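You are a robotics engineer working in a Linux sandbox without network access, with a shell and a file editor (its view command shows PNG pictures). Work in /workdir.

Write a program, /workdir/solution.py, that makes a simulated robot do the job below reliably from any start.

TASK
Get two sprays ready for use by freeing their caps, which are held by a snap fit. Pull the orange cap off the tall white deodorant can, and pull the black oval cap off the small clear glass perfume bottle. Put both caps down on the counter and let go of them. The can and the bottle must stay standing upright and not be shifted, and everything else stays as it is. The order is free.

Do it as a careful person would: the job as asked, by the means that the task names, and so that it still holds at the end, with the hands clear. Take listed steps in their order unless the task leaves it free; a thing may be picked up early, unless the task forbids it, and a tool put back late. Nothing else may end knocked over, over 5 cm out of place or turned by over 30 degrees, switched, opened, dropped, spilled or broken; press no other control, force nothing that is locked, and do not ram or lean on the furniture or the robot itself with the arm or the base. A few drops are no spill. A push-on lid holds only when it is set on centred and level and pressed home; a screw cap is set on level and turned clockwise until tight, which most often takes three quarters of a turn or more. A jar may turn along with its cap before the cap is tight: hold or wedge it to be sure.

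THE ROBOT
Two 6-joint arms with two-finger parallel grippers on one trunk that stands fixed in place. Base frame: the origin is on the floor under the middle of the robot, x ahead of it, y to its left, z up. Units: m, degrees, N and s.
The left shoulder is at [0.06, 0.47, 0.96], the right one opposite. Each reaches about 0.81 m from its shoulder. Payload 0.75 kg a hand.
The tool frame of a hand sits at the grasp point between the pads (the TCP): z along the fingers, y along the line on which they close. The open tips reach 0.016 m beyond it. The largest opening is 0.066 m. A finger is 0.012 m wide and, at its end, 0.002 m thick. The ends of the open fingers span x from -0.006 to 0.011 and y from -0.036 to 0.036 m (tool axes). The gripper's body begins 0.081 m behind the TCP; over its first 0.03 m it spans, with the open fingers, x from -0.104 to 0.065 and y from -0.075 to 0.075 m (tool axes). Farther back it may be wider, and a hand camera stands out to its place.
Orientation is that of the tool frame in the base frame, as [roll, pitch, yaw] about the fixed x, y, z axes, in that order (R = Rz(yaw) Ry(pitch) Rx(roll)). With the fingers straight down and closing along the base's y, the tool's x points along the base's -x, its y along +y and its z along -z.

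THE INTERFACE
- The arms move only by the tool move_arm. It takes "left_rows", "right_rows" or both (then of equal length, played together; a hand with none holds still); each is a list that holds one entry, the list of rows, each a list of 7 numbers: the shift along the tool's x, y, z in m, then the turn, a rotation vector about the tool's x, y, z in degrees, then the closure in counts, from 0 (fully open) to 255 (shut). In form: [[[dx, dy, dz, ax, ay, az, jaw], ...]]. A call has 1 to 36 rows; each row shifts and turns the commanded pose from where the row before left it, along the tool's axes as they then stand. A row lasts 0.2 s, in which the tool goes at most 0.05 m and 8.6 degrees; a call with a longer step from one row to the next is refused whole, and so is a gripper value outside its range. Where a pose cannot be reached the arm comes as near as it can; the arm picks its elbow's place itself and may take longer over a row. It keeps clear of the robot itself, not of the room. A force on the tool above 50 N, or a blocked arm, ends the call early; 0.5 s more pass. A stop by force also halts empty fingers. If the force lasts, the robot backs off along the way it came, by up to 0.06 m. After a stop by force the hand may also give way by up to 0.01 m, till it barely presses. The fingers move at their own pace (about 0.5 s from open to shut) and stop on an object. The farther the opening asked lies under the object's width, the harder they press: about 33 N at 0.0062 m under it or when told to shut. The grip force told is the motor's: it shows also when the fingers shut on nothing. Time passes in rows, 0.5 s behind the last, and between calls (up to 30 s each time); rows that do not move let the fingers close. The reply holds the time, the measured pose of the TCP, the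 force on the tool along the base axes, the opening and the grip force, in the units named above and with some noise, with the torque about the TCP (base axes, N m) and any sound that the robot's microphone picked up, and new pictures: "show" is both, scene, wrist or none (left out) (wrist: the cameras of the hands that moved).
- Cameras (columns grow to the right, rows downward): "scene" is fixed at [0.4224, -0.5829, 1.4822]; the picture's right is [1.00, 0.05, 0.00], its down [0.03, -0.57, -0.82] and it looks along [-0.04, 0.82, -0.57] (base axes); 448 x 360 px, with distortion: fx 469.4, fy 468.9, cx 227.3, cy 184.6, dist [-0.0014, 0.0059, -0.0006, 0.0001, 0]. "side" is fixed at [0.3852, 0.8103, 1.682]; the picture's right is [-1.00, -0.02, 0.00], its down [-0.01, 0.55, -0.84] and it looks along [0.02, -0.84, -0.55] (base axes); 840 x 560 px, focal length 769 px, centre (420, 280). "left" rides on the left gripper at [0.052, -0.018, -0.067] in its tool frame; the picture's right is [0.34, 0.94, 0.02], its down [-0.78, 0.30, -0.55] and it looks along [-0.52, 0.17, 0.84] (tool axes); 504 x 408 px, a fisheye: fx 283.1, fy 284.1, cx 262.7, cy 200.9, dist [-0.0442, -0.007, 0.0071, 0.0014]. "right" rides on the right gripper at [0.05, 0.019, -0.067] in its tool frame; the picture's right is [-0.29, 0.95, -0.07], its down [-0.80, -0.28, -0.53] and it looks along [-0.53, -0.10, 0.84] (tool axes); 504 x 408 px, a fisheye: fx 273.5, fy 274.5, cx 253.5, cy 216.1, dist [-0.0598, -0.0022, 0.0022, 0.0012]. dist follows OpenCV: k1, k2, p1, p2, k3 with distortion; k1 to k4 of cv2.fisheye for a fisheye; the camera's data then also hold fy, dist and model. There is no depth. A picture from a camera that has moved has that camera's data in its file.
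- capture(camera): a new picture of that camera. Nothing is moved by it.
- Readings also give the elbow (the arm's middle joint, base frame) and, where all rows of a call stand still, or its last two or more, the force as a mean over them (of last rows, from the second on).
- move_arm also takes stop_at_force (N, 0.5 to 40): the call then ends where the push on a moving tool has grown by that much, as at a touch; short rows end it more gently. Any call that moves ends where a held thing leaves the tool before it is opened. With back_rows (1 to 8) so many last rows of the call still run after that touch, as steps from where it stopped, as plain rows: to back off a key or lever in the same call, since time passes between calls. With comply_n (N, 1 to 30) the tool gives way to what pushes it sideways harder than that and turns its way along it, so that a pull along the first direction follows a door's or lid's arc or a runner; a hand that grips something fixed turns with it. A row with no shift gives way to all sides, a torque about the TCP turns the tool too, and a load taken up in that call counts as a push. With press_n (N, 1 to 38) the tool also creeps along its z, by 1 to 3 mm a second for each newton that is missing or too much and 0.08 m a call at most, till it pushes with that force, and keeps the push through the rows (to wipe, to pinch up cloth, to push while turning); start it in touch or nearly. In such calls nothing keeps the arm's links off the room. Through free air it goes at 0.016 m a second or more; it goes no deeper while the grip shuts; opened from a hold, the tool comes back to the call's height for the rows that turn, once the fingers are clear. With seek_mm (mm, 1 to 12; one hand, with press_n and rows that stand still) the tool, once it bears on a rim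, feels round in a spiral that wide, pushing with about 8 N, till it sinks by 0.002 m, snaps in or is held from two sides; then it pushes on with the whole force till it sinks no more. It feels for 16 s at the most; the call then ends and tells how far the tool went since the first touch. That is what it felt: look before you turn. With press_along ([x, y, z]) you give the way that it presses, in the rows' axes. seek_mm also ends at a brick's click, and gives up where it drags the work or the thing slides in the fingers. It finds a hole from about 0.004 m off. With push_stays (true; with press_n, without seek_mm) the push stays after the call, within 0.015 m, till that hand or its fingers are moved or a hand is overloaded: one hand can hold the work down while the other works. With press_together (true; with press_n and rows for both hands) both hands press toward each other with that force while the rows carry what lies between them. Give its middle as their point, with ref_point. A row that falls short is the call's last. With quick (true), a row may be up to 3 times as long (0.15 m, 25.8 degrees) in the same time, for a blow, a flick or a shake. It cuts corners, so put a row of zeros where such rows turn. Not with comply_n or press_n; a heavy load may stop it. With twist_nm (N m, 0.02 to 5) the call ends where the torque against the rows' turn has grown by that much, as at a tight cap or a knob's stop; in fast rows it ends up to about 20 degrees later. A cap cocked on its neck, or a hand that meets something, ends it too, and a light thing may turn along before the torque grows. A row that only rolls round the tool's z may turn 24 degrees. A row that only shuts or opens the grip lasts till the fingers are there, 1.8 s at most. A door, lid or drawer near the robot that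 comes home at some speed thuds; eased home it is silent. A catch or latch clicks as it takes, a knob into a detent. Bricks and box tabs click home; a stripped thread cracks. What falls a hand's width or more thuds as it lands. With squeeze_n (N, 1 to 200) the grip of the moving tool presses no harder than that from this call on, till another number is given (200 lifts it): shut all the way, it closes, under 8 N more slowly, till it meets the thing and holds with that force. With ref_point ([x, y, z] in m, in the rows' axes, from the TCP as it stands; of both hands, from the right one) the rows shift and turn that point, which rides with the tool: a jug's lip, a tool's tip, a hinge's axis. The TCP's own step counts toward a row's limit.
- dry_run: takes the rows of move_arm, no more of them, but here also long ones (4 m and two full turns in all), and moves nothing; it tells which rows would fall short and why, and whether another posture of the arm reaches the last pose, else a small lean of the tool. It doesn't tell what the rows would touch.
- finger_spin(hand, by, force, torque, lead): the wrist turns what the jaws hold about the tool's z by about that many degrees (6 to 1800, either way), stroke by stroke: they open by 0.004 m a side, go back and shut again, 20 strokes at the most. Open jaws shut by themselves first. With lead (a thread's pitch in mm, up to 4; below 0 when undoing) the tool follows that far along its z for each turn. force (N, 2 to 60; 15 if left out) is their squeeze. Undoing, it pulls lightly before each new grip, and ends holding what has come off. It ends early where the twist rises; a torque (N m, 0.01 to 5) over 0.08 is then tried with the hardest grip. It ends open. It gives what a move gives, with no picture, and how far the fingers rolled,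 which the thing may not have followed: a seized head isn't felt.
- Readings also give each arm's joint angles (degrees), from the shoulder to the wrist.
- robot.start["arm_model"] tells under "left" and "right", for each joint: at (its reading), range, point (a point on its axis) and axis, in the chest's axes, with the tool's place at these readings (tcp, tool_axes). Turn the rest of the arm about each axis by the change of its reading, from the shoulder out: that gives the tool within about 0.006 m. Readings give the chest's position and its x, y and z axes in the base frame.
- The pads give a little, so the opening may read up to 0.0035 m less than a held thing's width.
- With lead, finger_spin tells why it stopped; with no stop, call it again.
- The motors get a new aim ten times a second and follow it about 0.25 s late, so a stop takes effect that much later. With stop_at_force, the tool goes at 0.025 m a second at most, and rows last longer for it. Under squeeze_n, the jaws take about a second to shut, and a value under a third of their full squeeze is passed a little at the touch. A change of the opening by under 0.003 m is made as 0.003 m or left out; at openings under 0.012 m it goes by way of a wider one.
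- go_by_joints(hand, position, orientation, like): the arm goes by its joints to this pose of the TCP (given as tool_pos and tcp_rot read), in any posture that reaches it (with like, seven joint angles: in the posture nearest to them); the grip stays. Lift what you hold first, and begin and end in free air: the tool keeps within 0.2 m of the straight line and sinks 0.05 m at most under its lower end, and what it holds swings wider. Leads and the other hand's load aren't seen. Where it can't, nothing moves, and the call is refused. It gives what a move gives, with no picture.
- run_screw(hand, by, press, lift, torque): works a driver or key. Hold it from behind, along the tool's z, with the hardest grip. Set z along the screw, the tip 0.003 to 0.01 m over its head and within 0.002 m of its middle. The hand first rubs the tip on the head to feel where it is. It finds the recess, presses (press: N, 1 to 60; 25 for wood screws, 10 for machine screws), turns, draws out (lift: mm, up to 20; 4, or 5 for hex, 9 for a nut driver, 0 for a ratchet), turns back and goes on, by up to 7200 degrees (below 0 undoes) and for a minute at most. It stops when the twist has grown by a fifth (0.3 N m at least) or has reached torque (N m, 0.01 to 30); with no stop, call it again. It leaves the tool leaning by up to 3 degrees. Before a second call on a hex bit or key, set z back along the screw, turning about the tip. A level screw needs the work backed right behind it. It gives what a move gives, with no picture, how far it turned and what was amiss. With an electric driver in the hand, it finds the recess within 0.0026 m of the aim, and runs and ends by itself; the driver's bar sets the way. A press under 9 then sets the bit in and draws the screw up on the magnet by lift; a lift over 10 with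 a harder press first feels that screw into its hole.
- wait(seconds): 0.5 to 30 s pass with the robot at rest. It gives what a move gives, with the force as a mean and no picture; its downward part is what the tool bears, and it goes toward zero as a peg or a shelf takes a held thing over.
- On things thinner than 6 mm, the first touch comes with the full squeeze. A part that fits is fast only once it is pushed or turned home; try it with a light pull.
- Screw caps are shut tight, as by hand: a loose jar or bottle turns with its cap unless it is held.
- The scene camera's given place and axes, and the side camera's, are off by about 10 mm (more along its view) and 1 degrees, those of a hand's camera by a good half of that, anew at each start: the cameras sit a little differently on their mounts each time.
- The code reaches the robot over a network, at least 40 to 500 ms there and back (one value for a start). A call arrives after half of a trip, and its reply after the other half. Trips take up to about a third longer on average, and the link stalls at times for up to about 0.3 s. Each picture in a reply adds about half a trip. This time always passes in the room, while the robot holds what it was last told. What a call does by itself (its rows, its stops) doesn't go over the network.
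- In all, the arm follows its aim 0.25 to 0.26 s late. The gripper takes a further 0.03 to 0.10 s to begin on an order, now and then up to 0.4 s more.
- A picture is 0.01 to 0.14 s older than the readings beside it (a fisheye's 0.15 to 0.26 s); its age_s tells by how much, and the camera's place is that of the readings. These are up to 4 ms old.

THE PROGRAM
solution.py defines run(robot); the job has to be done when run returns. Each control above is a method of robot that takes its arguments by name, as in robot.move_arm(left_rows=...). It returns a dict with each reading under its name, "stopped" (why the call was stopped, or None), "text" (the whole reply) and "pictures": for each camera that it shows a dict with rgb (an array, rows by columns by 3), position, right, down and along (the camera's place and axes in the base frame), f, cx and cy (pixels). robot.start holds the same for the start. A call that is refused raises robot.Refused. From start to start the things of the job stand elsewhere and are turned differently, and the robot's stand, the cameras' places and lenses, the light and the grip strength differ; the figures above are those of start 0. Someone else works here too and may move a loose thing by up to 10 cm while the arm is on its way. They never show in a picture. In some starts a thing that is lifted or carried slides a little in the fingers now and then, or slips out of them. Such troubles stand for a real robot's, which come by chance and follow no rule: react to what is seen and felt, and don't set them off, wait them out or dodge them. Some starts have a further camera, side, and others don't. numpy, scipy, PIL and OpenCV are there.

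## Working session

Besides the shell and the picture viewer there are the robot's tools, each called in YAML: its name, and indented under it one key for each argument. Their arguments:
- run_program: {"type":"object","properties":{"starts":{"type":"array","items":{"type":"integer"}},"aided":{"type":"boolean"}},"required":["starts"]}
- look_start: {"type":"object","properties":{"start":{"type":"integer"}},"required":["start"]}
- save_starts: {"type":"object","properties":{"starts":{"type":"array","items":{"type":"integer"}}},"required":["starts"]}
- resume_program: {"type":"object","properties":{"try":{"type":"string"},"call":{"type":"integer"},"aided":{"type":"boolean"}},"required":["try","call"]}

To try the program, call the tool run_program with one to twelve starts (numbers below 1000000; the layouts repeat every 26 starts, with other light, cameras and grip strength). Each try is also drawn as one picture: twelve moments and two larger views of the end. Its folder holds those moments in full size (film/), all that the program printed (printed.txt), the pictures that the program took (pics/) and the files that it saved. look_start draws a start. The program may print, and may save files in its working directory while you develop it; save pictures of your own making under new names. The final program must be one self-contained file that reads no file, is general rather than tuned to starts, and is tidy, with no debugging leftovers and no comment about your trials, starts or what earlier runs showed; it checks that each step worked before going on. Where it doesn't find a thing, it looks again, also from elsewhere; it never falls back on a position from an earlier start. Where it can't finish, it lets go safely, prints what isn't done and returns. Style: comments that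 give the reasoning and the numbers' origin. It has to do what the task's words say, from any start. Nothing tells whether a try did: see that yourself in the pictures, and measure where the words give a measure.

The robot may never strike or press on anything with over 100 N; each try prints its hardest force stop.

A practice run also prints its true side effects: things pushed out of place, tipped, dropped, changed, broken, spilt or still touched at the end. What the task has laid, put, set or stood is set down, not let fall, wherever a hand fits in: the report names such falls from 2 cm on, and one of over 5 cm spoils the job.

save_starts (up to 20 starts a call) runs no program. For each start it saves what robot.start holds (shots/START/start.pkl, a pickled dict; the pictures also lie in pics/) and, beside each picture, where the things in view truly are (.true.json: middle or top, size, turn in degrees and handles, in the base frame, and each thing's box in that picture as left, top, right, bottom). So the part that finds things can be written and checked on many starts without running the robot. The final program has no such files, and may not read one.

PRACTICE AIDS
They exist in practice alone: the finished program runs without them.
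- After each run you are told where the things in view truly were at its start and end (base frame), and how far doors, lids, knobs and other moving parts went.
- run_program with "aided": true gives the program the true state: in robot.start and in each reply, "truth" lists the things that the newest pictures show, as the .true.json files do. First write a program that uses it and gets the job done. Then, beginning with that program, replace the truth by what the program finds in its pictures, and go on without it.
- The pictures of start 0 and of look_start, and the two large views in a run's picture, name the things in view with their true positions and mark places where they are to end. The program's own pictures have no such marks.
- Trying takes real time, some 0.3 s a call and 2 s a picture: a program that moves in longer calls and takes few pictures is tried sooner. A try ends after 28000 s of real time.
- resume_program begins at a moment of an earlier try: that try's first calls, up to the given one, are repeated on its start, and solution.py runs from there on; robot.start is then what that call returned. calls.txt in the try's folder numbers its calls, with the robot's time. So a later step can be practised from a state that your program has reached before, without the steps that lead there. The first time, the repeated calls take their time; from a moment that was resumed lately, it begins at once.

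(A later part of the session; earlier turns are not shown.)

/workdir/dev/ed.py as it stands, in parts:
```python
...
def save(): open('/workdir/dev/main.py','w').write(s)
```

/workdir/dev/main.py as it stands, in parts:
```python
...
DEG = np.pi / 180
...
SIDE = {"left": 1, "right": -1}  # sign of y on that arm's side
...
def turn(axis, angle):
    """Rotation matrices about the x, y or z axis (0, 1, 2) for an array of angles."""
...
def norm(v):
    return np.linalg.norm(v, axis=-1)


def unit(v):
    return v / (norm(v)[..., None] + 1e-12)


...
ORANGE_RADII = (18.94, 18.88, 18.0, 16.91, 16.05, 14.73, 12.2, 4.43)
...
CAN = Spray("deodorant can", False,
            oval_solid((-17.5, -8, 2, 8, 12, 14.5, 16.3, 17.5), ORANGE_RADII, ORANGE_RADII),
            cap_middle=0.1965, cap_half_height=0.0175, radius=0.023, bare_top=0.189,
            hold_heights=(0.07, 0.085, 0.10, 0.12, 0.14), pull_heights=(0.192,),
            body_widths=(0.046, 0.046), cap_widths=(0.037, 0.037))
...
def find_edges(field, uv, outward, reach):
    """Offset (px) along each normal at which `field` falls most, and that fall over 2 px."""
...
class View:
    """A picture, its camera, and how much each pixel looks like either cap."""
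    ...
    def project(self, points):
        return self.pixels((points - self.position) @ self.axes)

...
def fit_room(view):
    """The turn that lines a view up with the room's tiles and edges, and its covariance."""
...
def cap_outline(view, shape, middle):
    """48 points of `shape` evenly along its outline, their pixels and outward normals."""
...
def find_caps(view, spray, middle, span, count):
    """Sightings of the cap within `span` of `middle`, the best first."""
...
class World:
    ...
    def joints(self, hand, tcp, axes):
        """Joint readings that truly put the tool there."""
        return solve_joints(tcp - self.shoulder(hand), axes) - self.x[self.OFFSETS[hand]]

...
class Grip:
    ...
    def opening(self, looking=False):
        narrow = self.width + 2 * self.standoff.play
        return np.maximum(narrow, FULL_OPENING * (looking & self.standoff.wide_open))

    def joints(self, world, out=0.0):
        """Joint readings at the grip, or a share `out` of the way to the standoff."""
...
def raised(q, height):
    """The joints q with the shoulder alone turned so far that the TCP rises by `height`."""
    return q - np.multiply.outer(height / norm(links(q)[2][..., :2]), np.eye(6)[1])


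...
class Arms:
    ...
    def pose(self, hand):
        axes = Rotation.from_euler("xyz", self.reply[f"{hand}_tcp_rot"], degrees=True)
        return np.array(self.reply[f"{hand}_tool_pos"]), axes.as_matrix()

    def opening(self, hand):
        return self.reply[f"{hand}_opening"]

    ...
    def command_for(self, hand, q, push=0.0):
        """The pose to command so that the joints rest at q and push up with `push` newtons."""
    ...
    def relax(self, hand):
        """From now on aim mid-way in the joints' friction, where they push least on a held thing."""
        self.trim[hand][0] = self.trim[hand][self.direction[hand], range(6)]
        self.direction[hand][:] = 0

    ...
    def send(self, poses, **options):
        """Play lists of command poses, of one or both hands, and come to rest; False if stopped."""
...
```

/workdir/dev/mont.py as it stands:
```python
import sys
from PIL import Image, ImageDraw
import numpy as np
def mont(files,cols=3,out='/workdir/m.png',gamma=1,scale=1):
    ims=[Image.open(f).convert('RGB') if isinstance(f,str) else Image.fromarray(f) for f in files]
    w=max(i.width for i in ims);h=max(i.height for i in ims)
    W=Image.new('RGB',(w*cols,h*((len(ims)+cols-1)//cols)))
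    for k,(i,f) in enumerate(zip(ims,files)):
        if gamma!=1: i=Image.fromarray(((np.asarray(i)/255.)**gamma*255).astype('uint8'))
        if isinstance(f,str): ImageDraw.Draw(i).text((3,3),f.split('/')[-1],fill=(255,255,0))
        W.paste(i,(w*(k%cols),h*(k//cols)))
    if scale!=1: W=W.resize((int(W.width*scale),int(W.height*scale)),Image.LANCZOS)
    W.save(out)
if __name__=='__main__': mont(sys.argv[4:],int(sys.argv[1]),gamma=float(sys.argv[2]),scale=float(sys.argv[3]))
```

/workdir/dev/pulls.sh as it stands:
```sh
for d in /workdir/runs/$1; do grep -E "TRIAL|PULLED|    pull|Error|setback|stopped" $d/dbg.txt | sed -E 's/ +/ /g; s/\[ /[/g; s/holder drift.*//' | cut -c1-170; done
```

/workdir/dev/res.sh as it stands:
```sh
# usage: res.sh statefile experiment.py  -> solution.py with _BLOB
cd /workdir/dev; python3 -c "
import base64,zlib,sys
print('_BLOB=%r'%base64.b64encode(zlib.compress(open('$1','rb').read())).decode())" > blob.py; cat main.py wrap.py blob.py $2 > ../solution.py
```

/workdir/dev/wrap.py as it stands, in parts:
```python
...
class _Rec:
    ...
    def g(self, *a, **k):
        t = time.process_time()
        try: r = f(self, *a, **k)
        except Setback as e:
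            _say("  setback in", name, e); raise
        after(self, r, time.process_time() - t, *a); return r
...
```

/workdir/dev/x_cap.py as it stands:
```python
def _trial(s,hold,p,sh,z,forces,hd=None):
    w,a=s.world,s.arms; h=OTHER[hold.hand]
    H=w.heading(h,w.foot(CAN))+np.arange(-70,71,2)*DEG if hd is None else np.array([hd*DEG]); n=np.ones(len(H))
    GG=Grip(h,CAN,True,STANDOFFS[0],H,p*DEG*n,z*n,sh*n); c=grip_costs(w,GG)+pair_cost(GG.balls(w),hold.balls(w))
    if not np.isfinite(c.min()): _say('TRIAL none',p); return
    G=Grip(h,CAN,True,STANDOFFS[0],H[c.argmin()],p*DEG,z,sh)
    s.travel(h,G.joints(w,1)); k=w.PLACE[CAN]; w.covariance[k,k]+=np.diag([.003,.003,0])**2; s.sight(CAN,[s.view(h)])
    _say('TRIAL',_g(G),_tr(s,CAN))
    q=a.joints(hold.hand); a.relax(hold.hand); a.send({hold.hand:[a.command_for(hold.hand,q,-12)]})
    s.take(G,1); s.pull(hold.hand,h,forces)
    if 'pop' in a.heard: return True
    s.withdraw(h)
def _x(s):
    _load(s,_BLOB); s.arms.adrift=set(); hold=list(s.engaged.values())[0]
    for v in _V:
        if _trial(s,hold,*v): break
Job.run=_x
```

```bash
cd /workdir/dev; cat > v.py <<'E'
def _pl(s,holder,puller,forces):
    a=s.arms; g={h:a.joints(h) for h in SIDE}; z0=a.pose(puller)[0][2]; a.heard=''
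    for h in SIDE: a.relax(h)
    for f in forces:
        up=a.pose(puller)[0][2]-z0
        a.send({holder:[a.command_for(holder,g[holder],-.75*f-3)],puller:[a.command_for(puller,raised(g[puller],up),f)]})
        if 'pop' in a.heard or a.opening(puller)<.033: break
    a.send({holder:[a.command_for(holder,g[holder],-8)],puller:[a.command_for(puller,a.joints(puller),0)]})
_pull=_pl
_V=[(44,.009,.190,[9,13]+[17]*6+[19]*5+[21]*5+[23]*5+[25]*5+[28]*3)]
E
sh res.sh ../runs/019_start1055/state84.pkl "x_cap.py v.py"; sed -i 's/cut -c1-170/sed -E "s\/^ pull ([0-9]+) l .[^F]* ([-0-9.]+) ?. F[^]]*. [0-9.]+ r\/\\1 \\2\/" | cut -c1-170/' pulls.sh
```

```text
(no output)
```

resume_program:
  try: "019_start1055"
  call: 84
  aided: true

```text
start 1055: the program ran to its end; ended at 239 s after 41 calls; force stops 0; side effects: deodorant is still touched; picture: runs/022_start1055/film.png
truly, at the start (base frame, m): deodorant can middle [0.432, -0.012, 0.951], turned -176.0 degrees; small perfume bottle middle [0.434, -0.094, 0.887], turned -85.0 degrees; deodorant cap middle [0.432, -0.012, 1.053], turned -176.0 degrees; black perfume cap middle [0.434, -0.094, 0.934], turned -85.0 degrees; nail brush middle [0.579, 0.23, 0.873], turned -91.0 degrees; hairbrush middle [0.579, -0.012, 0.876], turned -51.0 degrees
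truly, at the end (base frame, m): deodorant can middle [0.432, -0.01, 0.951], turned -178.0 degrees; small perfume bottle middle [0.436, -0.093, 0.887], turned -85.0 degrees; deodorant cap middle [0.433, -0.01, 1.053], turned -168.0 degrees; small perfume button middle [0.436, -0.093, 0.926], slid to -0.0 (shut 0.0, open 0.003); black perfume cap middle [0.354, -0.057, 0.879], turned -79.0 degrees; hairbrush middle [0.579, -0.012, 0.876], turned -51.0 degrees; comb middle [0.706, -0.021, 0.858], turned -73.0 degrees; nail brush middle [0.579, 0.23, 0.873], turned -91.0 degrees; yellow sponge middle [0.612, -0.238, 0.869]; lid middle [0.758, -0.215, 0.904], turned -49.0 degrees; clay mask jar middle [0.758, -0.215, 0.881], turned -49.0 degrees; top vanity drawer middle [0.566, 0.32, 0.74], slid to 0.0 (shut 0.0, open 0.575); hair dryer middle [0.752, 0.234, 0.885], turned -150.0 degrees; electric toothbrush middle [0.874, -0.001, 0.95], turned -88.0 degrees; toothbrush charger middle [0.874, -0.001, 0.871], turned -88.0 degrees
truly, parts that move: small perfume button slides from 0 (shut) to 3 (open) mm: -0 at the start, -0 to -0 on the way, -0 at the end; top vanity drawer slides from 0 (shut) to 575 (open) mm: 0 at the start, 0 to 0 on the way, 0 at the end
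```

```bash
cd /workdir/dev; sh pulls.sh '022*'
```

```text
TRIAL right head 49 pitch 44 h 0.19 short 0.009 so 0 w 37.0 [([0.431, -0.012, 0.951], -176.0, 0), ([0.431, -0.012, 1.053], -176.0, 0)]
PULLED deod right r 0.60 pitch 44 ff 28 grip 31.5 open 0.0368 0.0345 
8 0. [-0.2 0.2 0.3] F[-7. -8. -14.] 0.0368
9 0. [-0.1 0.6 1.3] F[-6. -8. -17.] 0.0363
10 0. [0.3 1.3 2.1] F[6. 6. -14.] 0.0361
11 0. [0.3 1.3 2.1] F[3. 3. -15.] 0.0361
12 0. [0.3 1.3 2.1] F[4. 3. -15.] 0.0359
13 0. [0.3 1.3 2.1] F[3. 2. -15.] 0.0359
14 0. [0.3 1.3 2.1] F[3. 2. -14.] 0.0359
15 0. [0.4 1.3 2.1] F[4. 2. -14.] 0.0359
16 0. [0.2 1.8 3.1] F[-2. -1. -20.] 0.0354
17 0. [0.3 1.9 3.5] F[-0. -1. -19.] 0.0354
18 0. [0.3 1.9 3.5] F[-0. 0. -19.] 0.0354
19 0. [0.3 1.9 3.5] F[-1. 0. -19.] 0.0354
20 0. [0.3 1.9 3.5] F[-0. 0. -19.] 0.0354
21 0.2 [1.1 2.6 5.8] F[4. 4. -19.] 0.0347
22 0.1 [1.1 2.6 5.9] F[5. 8. -16.] 0.0347
23 0.2 [1.1 2.7 6. ] F[10. 10. -14.] 0.0347
24 0.2 [1.1 2.7 6. ] F[10. 11. -14.] 0.0347
25 0.2 [1.2 2.7 6. ] F[10. 10. -14.] 0.0347
26 0.2 [1.6 3. 6.8] F[14. 16. -13.] 0.0347
27 0.1 [1.6 3. 6.8] F[7. 8. -18.] 0.0347
28 0.1 [1.6 3. 6.8] F[7. 9. -18.] 0.0347
29 0.1 [1.6 3. 6.8] F[7. 9. -18.] 0.0345
30 0.1 [1.6 3. 6.8] F[8. 8. -18.] 0.0345
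31 0. [1.6 3. 6.9] F[8. 8. -19.] 0.0345
32 0. [1.6 3. 6.9] F[8. 8. -20.] 0.0345
33 0. [1.6 3. 6.9] F[7. 9. -18.] 0.0345
34 -0.1 [1.6 3. 6.9] F[8. 9. -20.] 0.0345
35 -0.1 [1.6 3. 6.9] F[8. 8. -19.] 0.0345
36 -0.7 [1.5 3.4 7.3] F[8. 9. -23.] 0.0345
37 -0.8 [1.6 3.3 7.3] F[8. 9. -23.] 0.0345
38 -0.9 [1.5 3.3 7.3] F[8. 9. -22.] 0.0345
39 -1. [2. 2.9 6.9] F[-6. -8. -5.] 0.0345
```

```bash
cd /workdir/dev
sed -i 's/^_V=.*/_R=range(9,42,3); _V=[(44,.009,.190,_R),(60,.009,.190,_R),(30,.004,.192,_R),(12,0,.191,_R)]/; s/-.75\*f-3/-min(22,.75*f+3)/' v.py; sh res.sh ../runs/019_start1055/state84.pkl "x_cap.py v.py"
```

```text
(no output)
```

resume_program:
  try: "019_start1055"
  call: 84
  aided: true

```text
start 1055: the program ran to its end; ended at 208 s after 20 calls; force stops 0; side effects: deodorant is still touched; deodorant/cap is still touched; picture: runs/023_start1055/film.png
truly, at the start (base frame, m): deodorant can middle [0.432, -0.012, 0.951], turned -176.0 degrees; small perfume bottle middle [0.434, -0.094, 0.887], turned -85.0 degrees; deodorant cap middle [0.432, -0.012, 1.053], turned -176.0 degrees; black perfume cap middle [0.434, -0.094, 0.934], turned -85.0 degrees; nail brush middle [0.579, 0.23, 0.873], turned -91.0 degrees; hairbrush middle [0.579, -0.012, 0.876], turned -51.0 degrees
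truly, at the end (base frame, m): deodorant can middle [0.431, -0.01, 0.951], turned -178.0 degrees; small perfume bottle middle [0.436, -0.093, 0.887], turned -85.0 degrees; deodorant cap middle [0.432, -0.01, 1.116], turned -168.0 degrees; deodorant button middle [0.431, -0.01, 1.054], slid to -0.0 (shut 0.0, open 0.003); small perfume button middle [0.436, -0.093, 0.926], slid to -0.0 (shut 0.0, open 0.003); black perfume cap middle [0.354, -0.057, 0.879], turned -79.0 degrees; hairbrush middle [0.579, -0.012, 0.876], turned -51.0 degrees; comb middle [0.706, -0.021, 0.858], turned -73.0 degrees; nail brush middle [0.579, 0.23, 0.873], turned -91.0 degrees; yellow sponge middle [0.612, -0.238, 0.869]; lid middle [0.758, -0.215, 0.904], turned -49.0 degrees; clay mask jar middle [0.758, -0.215, 0.881], turned -49.0 degrees; top vanity drawer middle [0.566, 0.32, 0.74], slid to 0.0 (shut 0.0, open 0.575); hair dryer middle [0.752, 0.234, 0.885], turned -150.0 degrees; electric toothbrush middle [0.874, -0.001, 0.95], turned -88.0 degrees; toothbrush charger middle [0.874, -0.001, 0.871], turned -88.0 degrees
truly, parts that move: small perfume button slides from 0 (shut) to 3 (open) mm: -0 at the start, -0 to -0 on the way, -0 at the end; top vanity drawer slides from 0 (shut) to 575 (open) mm: 0 at the start, 0 to 0 on the way, 0 at the end; deodorant button slides from 0 (shut) to 3 (open) mm: -0 at the start, -0 to -0 on the way, -0 at the end
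```

```bash
cd /workdir/dev; sh pulls.sh '023*'
```

```text
TRIAL right head 49 pitch 44 h 0.19 short 0.009 so 0 w 37.0 [([0.431, -0.012, 0.951], -176.0, 0), ([0.431, -0.012, 1.053], -176.0, 0)]
PULLED deod right r 0.61 pitch 44 ff 36 pop grip 27.5 open 0.0363 0.0336 
10 0.1 [-0.3 0.4 0.5] F[-5. -4. -11.] 0.0363
11 0.1 [-0.4 0.5 0.4] F[1. 4. -11.] 0.0363
12 0.2 [0.1 1.3 1.4] F[3. 7. -12.] 0.0361
13 0.4 [0. 1.3 1.4] F[-2. -2. -19.] 0.0361
14 0.4 [0.1 1.8 2.8] F[-4. -5. -21.] 0.0361
15 0.3 [1.3 2.5 4.8] F[5. 4. -19.] 0.0354
16 0.1 [2.7 3.8 8.8] F[2. 3. -24.] 0.0345
17 -0.1 [2.8 4.5 10.9] F[8. 11. -22.] 0.0343
18 -0.2 [3.5 5.3 13.9] F[11. 14. -23.] 0.0338
19 -1.9 [-1.6 -1.1 76.5] F[1. 2. -6.] 0.0336
20 -1.8 [-1.4 -1.3 76.6] F[-7. -11. -8.] 0.0336
```

```bash
cd /workdir/dev; sed -i 's/_V=.*/_V=[(20,0,.191,_R),(28,0,.192,_R)]/' v.py; sh res.sh ../runs/019_start1055/state84.pkl "x_cap.py v.py"
```

```text
(no output)
```

resume_program:
  try: "019_start1055"
  call: 84

```text
start 1055: the program ran to its end; ended at 226 s after 26 calls; force stops 0; side effects: deodorant is still touched; picture: runs/024_start1055/film.png
truly, at the start (base frame, m): deodorant can middle [0.432, -0.012, 0.951], turned -176.0 degrees; small perfume bottle middle [0.434, -0.094, 0.887], turned -85.0 degrees; deodorant cap middle [0.432, -0.012, 1.053], turned -176.0 degrees; black perfume cap middle [0.434, -0.094, 0.934], turned -85.0 degrees; nail brush middle [0.579, 0.23, 0.873], turned -91.0 degrees; hairbrush middle [0.579, -0.012, 0.876], turned -51.0 degrees
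truly, at the end (base frame, m): deodorant can middle [0.43, -0.011, 0.951], turned -177.0 degrees; small perfume bottle middle [0.436, -0.093, 0.887], turned -85.0 degrees; deodorant cap middle [0.429, -0.011, 1.053], turned -177.0 degrees; small perfume button middle [0.436, -0.093, 0.926], slid to -0.0 (shut 0.0, open 0.003); black perfume cap middle [0.354, -0.057, 0.879], turned -79.0 degrees; hairbrush middle [0.579, -0.012, 0.876], turned -51.0 degrees; comb middle [0.706, -0.021, 0.858], turned -73.0 degrees; nail brush middle [0.579, 0.23, 0.873], turned -91.0 degrees; yellow sponge middle [0.612, -0.238, 0.869]; lid middle [0.758, -0.215, 0.904], turned -49.0 degrees; clay mask jar middle [0.758, -0.215, 0.881], turned -49.0 degrees; top vanity drawer middle [0.566, 0.32, 0.74], slid to 0.0 (shut 0.0, open 0.575); hair dryer middle [0.752, 0.234, 0.885], turned -150.0 degrees; electric toothbrush middle [0.874, -0.001, 0.95], turned -88.0 degrees; toothbrush charger middle [0.874, -0.001, 0.871], turned -88.0 degrees
truly, parts that move: small perfume button slides from 0 (shut) to 3 (open) mm: -0 at the start, -0 to -0 on the way, -0 at the end; top vanity drawer slides from 0 (shut) to 575 (open) mm: 0 at the start, 0 to 0 on the way, 0 at the end
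```

```bash
cd /workdir/dev; sh pulls.sh '024*'; sed -i 's/_V=.*/_V=[(48,0,.197,_R)]/' v.py; sh res.sh ../runs/019_start1055/state84.pkl "x_cap.py v.py"
```

```text
TRIAL right head -19 pitch 20 h 0.191 short 0 so 0 w 37.0 []
PULLED deod right r 0.60 pitch 20 ff 12 grip 30.6 open 0.0334 0.032 
11 0. [1.2 -0.8 2.3] F[-3. -10. -10.] 0.0334
12 0. [2.5 -1.4 6.6] F[-8. -21. -17.] 0.032
13 0. [2.7 -1.1 6.4] F[2. 6. -0.] 0.032
TRIAL right head -19 pitch 28 h 0.192 short 0 so 0 w 37.0 []
PULLED deod right r 0.60 pitch 28 ff 12 grip 31.8 open 0.034 0.0322 
22 0.1 [1.5 -0.9 3.6] F[-8. -23. -16.] 0.034
23 0.1 [2.5 -0.9 9.7] F[-5. -11. -14.] 0.0322
24 0.2 [2.3 -0.7 9.6] F[-13. -32. -12.] 0.0322
```

resume_program:
  try: "019_start1055"
  call: 84

```text
start 1055: the program ran to its end; ended at 205 s after 16 calls; force stops 0; side effects: deodorant is still touched; picture: runs/025_start1055/film.png
truly, at the start (base frame, m): deodorant can middle [0.432, -0.012, 0.951], turned -176.0 degrees; small perfume bottle middle [0.434, -0.094, 0.887], turned -85.0 degrees; deodorant cap middle [0.432, -0.012, 1.053], turned -176.0 degrees; black perfume cap middle [0.434, -0.094, 0.934], turned -85.0 degrees; nail brush middle [0.579, 0.23, 0.873], turned -91.0 degrees; hairbrush middle [0.579, -0.012, 0.876], turned -51.0 degrees
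truly, at the end (base frame, m): deodorant can middle [0.431, -0.011, 0.951], turned -177.0 degrees; small perfume bottle middle [0.436, -0.093, 0.887], turned -85.0 degrees; deodorant cap middle [0.431, -0.011, 1.053], turned -178.0 degrees; small perfume button middle [0.436, -0.093, 0.926], slid to -0.0 (shut 0.0, open 0.003); black perfume cap middle [0.354, -0.057, 0.879], turned -79.0 degrees; hairbrush middle [0.579, -0.012, 0.876], turned -51.0 degrees; comb middle [0.706, -0.021, 0.858], turned -73.0 degrees; nail brush middle [0.579, 0.23, 0.873], turned -91.0 degrees; yellow sponge middle [0.612, -0.238, 0.869]; lid middle [0.758, -0.215, 0.904], turned -49.0 degrees; clay mask jar middle [0.758, -0.215, 0.881], turned -49.0 degrees; top vanity drawer middle [0.566, 0.32, 0.74], slid to 0.0 (shut 0.0, open 0.575); hair dryer middle [0.752, 0.234, 0.885], turned -150.0 degrees; electric toothbrush middle [0.874, -0.001, 0.95], turned -88.0 degrees; toothbrush charger middle [0.874, -0.001, 0.871], turned -88.0 degrees
truly, parts that move: small perfume button slides from 0 (shut) to 3 (open) mm: -0 at the start, -0 to -0 on the way, -0 at the end; top vanity drawer slides from 0 (shut) to 575 (open) mm: 0 at the start, 0 to 0 on the way, 0 at the end
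```

```bash
cd /workdir/dev; sh pulls.sh '025*'
```

```text
TRIAL right head 47 pitch 48 h 0.197 short 0 so 0 w 37.0 []
PULLED deod right r 0.60 pitch 48 ff 24 grip 30.0 open 0.0357 0.0329 
8 0.1 [-0.2 0. 0.3] F[-9. -12. -15.] 0.0357
9 0.1 [0.2 0.4 1.3] F[-1. -2. -11.] 0.0354
10 0.1 [0.6 1. 2.2] F[4. 5. -10.] 0.0352
11 0.3 [1.2 2.2 3.3] F[5. 8. -13.] 0.035
12 0.3 [1.5 3.1 5.7] F[6. 8. -14.] 0.0343
13 -0.2 [2. 3.9 8.3] F[7. 7. -18.] 0.0329
14 -0.3 [1.8 3.5 7.8] F[-4. -8. -7.] 0.0329
```

```bash
cd /workdir/dev; cat > crops.py <<'E'
from main import *
import pickle,glob
from PIL import Image,ImageDraw
rows=[];C=[]
for d in sorted(glob.glob('../runs/01[23789]*')):
    try: L=pickle.load(open(d+'/log.pkl','rb'))
    except Exception: continue
    T={t['name']:t for t in L[0][2]['truth']}; cap=T['deodorant cap']; c=np.array(cap['centre']); last=L[0][2]; done=False
    for n,kw,r in L[1:]:
        if n=='capture' and kw['camera'] in SIDE and not done:
            v=View(r['pictures'][kw['camera']]); dist=norm(v.position-c)
            if dist<.17:
                f=find_caps(v,CAN,c,np.array([.04,.04,.04]),1)
                if f:
                    u=v.project(f[0].middle); ray=unit(c-v.position); k=9/dist
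                    im=Image.fromarray(np.uint8(r['pictures'][kw['camera']]['rgb'])).crop((u[0]-k,u[1]-k,u[0]+k,u[1]+k)).resize((190,190),Image.BICUBIC).rotate(180)
                    C.append((round((np.degrees(np.arctan2(ray[1],ray[0]))-cap['yaw'])%360),round(-np.degrees(np.arcsin(ray[2]))),im,d))
        if kw.get('squeeze_n')==200 and not done:
            h='left' if 'left_rows' in kw else 'right'
            if norm(np.array(r[h+'_tool_pos'])-c)<.04:
                y=Rotation.from_euler('xyz',r[h+'_tcp_rot'],degrees=True).as_matrix()[:,1]
                rows.append((round((np.degrees(np.arctan2(y[1],y[0]))-cap['yaw']+90)%180-90),r[h+'_opening'],h[0],d[8:])); done=True
for r in sorted(rows): print(*r)
print(cap)
S={}
for c in C:
    if c[1]>5: S[c[3][12:]]=c
C=sorted(S.values(),key=lambda c:c[0])[:21]; M=Image.new('RGB',(190*7,190*((len(C)+6)//7)))
for i,(a,e,im,d) in enumerate(C): ImageDraw.Draw(im).text((2,2),f'{a} el {e}',fill='blue'); M.paste(im,(i%7*190,i//7*190))
M.save('../m.png')
E
python3 crops.py
```

```text
-79 0.0353 r 012_start0
-69 0.0381 l 017_start3
-67 0.0355 r 012_start7
-53 0.0355 r 017_start10
-50 0.0357 r 019_start1055
-49 0.0361 r 018_start1055
-39 0.0343 r 012_start4
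-29 0.0366 l 017_start8
-26 0.0368 r 017_start1
-25 0.0368 l 019_start1056
-25 0.0369 l 019_start1057
-25 0.0374 l 018_start1057
-23 0.0356 l 018_start1056
-1 0.0377 l 013_start7
3 0.038 l 018_start1065
12 0.0364 r 018_start1062
13 0.0363 r 019_start18
38 0.0376 l 017_start6
41 0.0356 l 012_start9
41 0.0378 l 013_start9
53 0.0365 r 018_start1053
54 0.036 r 017_start2
56 0.0362 r 017_start11
64 0.0367 r 019_start20
74 0.0367 l 017_start5
{'name': 'deodorant cap', 'centre': [0.455, -0.097, 1.062], 'size': [0.04, 0.038, 0.035], 'yaw': 72.0, 'tilt': 0, 'foot_top_z': [1.044, 1.079]}
```

View /workdir/m.png

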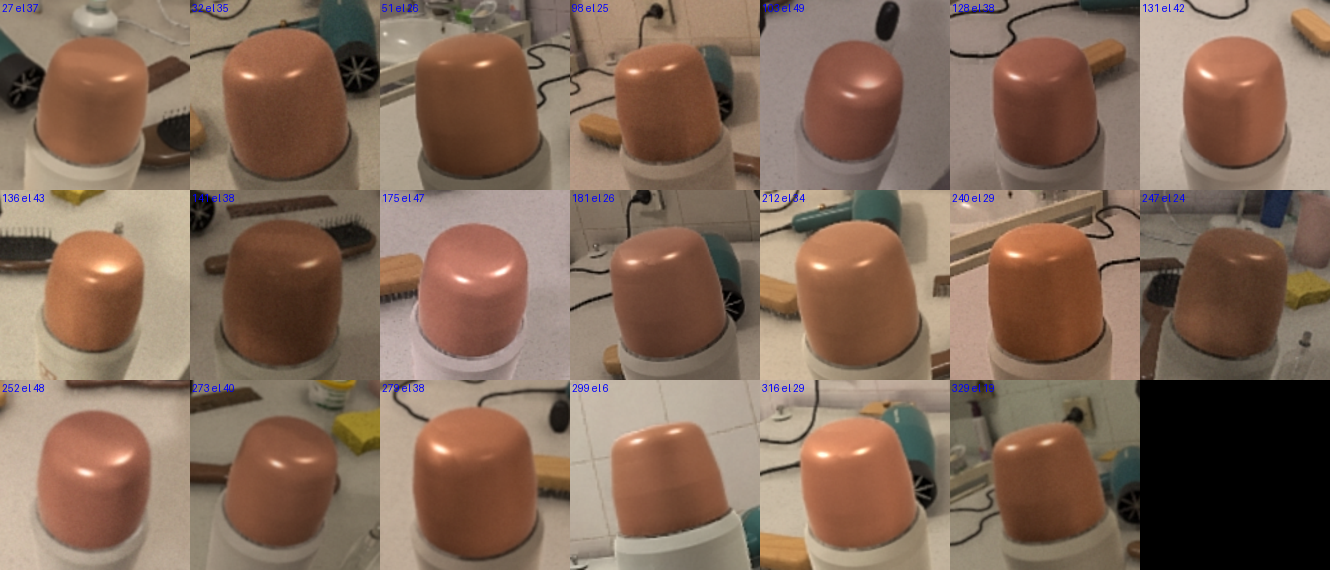

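```bash
cd /workdir/dev; grep -E "cap |took|settle|slid" ../runs/02[345]*/dbg.txt | cut -c13-190; python3 mont.py 3 1.0 0.9 ../runs/024*/pics/*right.png | tail -1; ls ../runs/024*/pics
```

```text
start1055/dbg.txt:    cap deod right match 0.62 seen [ 428.1  -15.8 1052.5] 0 ok -> [427.9 -16.2 856.3] 0
start1055/dbg.txt:#5 slid right [-2.9  1.8  0. ]
start1055/dbg.txt:#7 settle right 0.94 [ 0.1 -1.1 -1.3] [-0.   0.2 -0.1] q [50.6 15.5 82.2  0.9 34.8  5. ] [1.2, 3.3, 5.5]
start1055/dbg.txt:#9 took right head 49 pitch 44 h 0.19 short 0.009 so 0 w 37.0 0.0363 29.7 [([0.432, -0.011, 0.951], -176.0, 0), ([0.432, -0.011, 1.053], -171.0, 0)]
start1055/dbg.txt:    cap deod right match 0.85 seen [ 427.9  -16.1 1052.2] 0 ok -> [428.  -16.3 856.3] 0
start1055/dbg.txt:#5 slid right [-1.2 -0.4  2.8]
start1055/dbg.txt:#8 settle right 0.62 [-0.1  0.7 -0.3] [-0.2  0.   0.1] q [ 68.7  43.7  49.8 -66.2  85.9  93.2] [0.1, 1.6, -6.8]
start1055/dbg.txt:#10 took right head -19 pitch 20 h 0.191 short 0 so 0 w 37.0 0.0345 32.0 []
start1055/dbg.txt:    cap deod right match 0.91 seen [ 427.4  -15.7 1052.7] 0 ok -> [427.6 -15.8 856.3] 0
start1055/dbg.txt:#19 slid right [-0.2  0.5  1.5]
start1055/dbg.txt:#19 settle right 0.98 [-0.2  0.5  1.5] [-0.2 -0.1  0.1] q [ 67.6  43.8  44.3 -58.1  87.1  87.6] [9.1, 23.9, 1.7]
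start1055/dbg.txt:#21 took right head -19 pitch 28 h 0.192 short 0 so 0 w 37.0 0.0361 30.8 []
start1055/dbg.txt:    cap deod right match 0.69 seen [ 427.2  -16.4 1052.8] 0 ok -> [427.6 -16.4 856.4] 0
start1055/dbg.txt:#5 slid right [-0.4  0.5 -0.7]
start1055/dbg.txt:#5 settle right 0.60 [-0.4  0.5 -0.7] [0.1 0.2 0.2] q [51.2 18.8 75.4 -0.6 42.4  7.7] [-13.3, -15.4, -5.3]
start1055/dbg.txt:#7 took right head 47 pitch 48 h 0.197 short 0 so 0 w 37.0 0.0357 31.8 []
112_right.json
112_right.png
130_right.json
130_right.png
```

View /workdir/m.png

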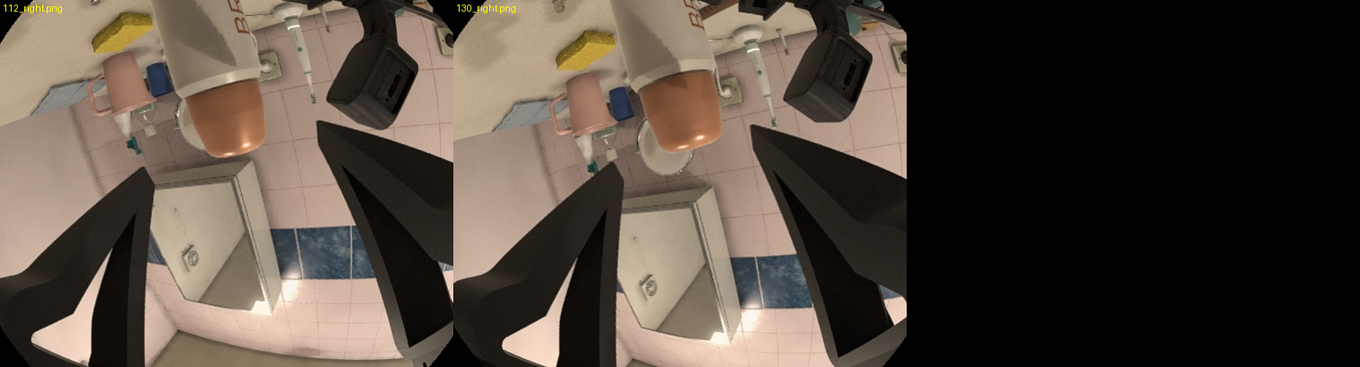

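```bash
cd /workdir/dev; cat > fitoval.py <<'E'
from main import *
import pickle,glob,os
np.set_printoptions(precision=2,suppress=True,linewidth=200)
if not os.path.exists('orange.pkl'):
    D=[]
    for d in sorted(glob.glob('../runs/01[23789]*')):
        L=pickle.load(open(d+'/log.pkl','rb'))
        cap={t['name']:t for t in L[0][2]['truth']}['deodorant cap']; c=np.array(cap['centre'])
        for n,kw,r in L[1:]:
            if n=='capture' and kw['camera'] in SIDE:
                t={t['name']:t for t in r.get('truth',[])}.get('deodorant cap')
                v=View(r['pictures'][kw['camera']])
                if t and norm(np.array(t['centre'])-c)<.01 and norm(v.position-c)<.17:
                    v.axes=fit_room(v)[0]@v.axes
                    f=find_caps(v,CAN,c,np.array([.04,.04,.04]),1)
                    if f and f[0].match>.6: D.append((d,r['pictures'][kw['camera']],v.axes,f[0].middle,t['yaw']*DEG))
    pickle.dump(D,open('orange.pkl','wb'))
D=pickle.load(open('orange.pkl','rb')); V=[]
for d,p,ax,m,y in D: v=View(p); v.axes=ax; V.append(v)
M=[x[3].copy() for x in D]
Z=np.array([-17.5,-13,-8,-3,2,8,12,14.5,16.3,17.5]); n=len(Z); r0=np.interp(Z,(-17.5,-8,2,8,12,14.5,16.3,17.5),ORANGE_RADII)
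P=np.r_[r0,0*Z,0*Z]; a=np.linspace(0,2*np.pi,48,endpoint=False)
def shape(P): return np.concatenate([np.c_[(r+e)*np.cos(a)+o,(r-e)*np.sin(a),z+0*a] for z,r,e,o in zip(Z,*P.reshape(3,n))])/1000
if __name__=='__main__':
  for it in range(8):
    H=np.zeros((3*n,3*n)); g=np.zeros(3*n); res=[]; B=[]
    for i,v in enumerate(V):
        R=turn(2,D[i][4]); S=shape(P)@R.T; rim,uv,out=cap_outline(v,S,M[i]); off,fall=find_edges(v.likeness[CAN],uv,out,3)
        w=((fall/.25).clip(0,1)/(1+(off/1)**2))**2*(rim[:,2]>-.0165)
        Jm=np.stack([((v.project(rim+M[i]+1e-4*m)-uv)*out).sum(1)/1e-4 for m in np.eye(3)],1)/1000
        loc=rim@R; th=np.arctan2(loc[:,1],loc[:,0]); Jl=Jm@R; hat=np.stack([np.interp(loc[:,2]*1000,Z,e) for e in np.eye(n)],1)
        c,s=np.cos(th),np.sin(th); J=np.c_[hat*(Jl[:,0]*c+Jl[:,1]*s)[:,None],hat*(Jl[:,0]*c-Jl[:,1]*s)[:,None],hat*Jl[:,:1]]
        A=np.linalg.inv(Jm.T@(w[:,None]*Jm)+np.eye(3)*.01); Q=np.diag(w)-(w[:,None]*Jm)@A@(w[:,None]*Jm).T
        H+=J.T@Q@J; g+=J.T@Q@off; res.append(np.sqrt((w*off**2).sum()/w.sum())); B.append((A@(w[:,None]*Jm).T,J,off))
    pr=np.r_[[2]*n,[.3]*n,[1]*n]; pr[[0,n,2*n]]=500; P0=np.r_[r0,0*Z,0*Z]; P0[0]=19.5; P0[n]=.5
    dP=np.linalg.solve(H+np.diag(pr),g+pr*(P0-P)); P+=dP
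    for i,(K,J,off) in enumerate(B): M[i]+=K@(off-J@dP)/1000
    print(len(V),np.mean(res))
  r,e,o=P.reshape(3,n); print(Z); print(r+e); print(r-e); print(o)
E
python3 fitoval.py
```

```text
100 0.33273780872594666
100 0.30332603181163126
100 0.2973414500205583
100 0.29606474471557853
100 0.2947265844436232
100 0.2934340549135613
100 0.29401472773115567
100 0.2913239091735746
[-17.5 -13.   -8.   -3.    2.    8.   12.   14.5  16.3  17.5]
[19.99 17.27 18.75 19.06 18.19 17.2  16.41 14.97 12.36  4.34]
[19.01 19.19 19.06 18.88 17.96 16.98 16.24 14.88 12.36  4.52]
[-0.    0.49  0.07  0.06  0.05  0.08  0.09  0.08  0.07 -0.21]
```

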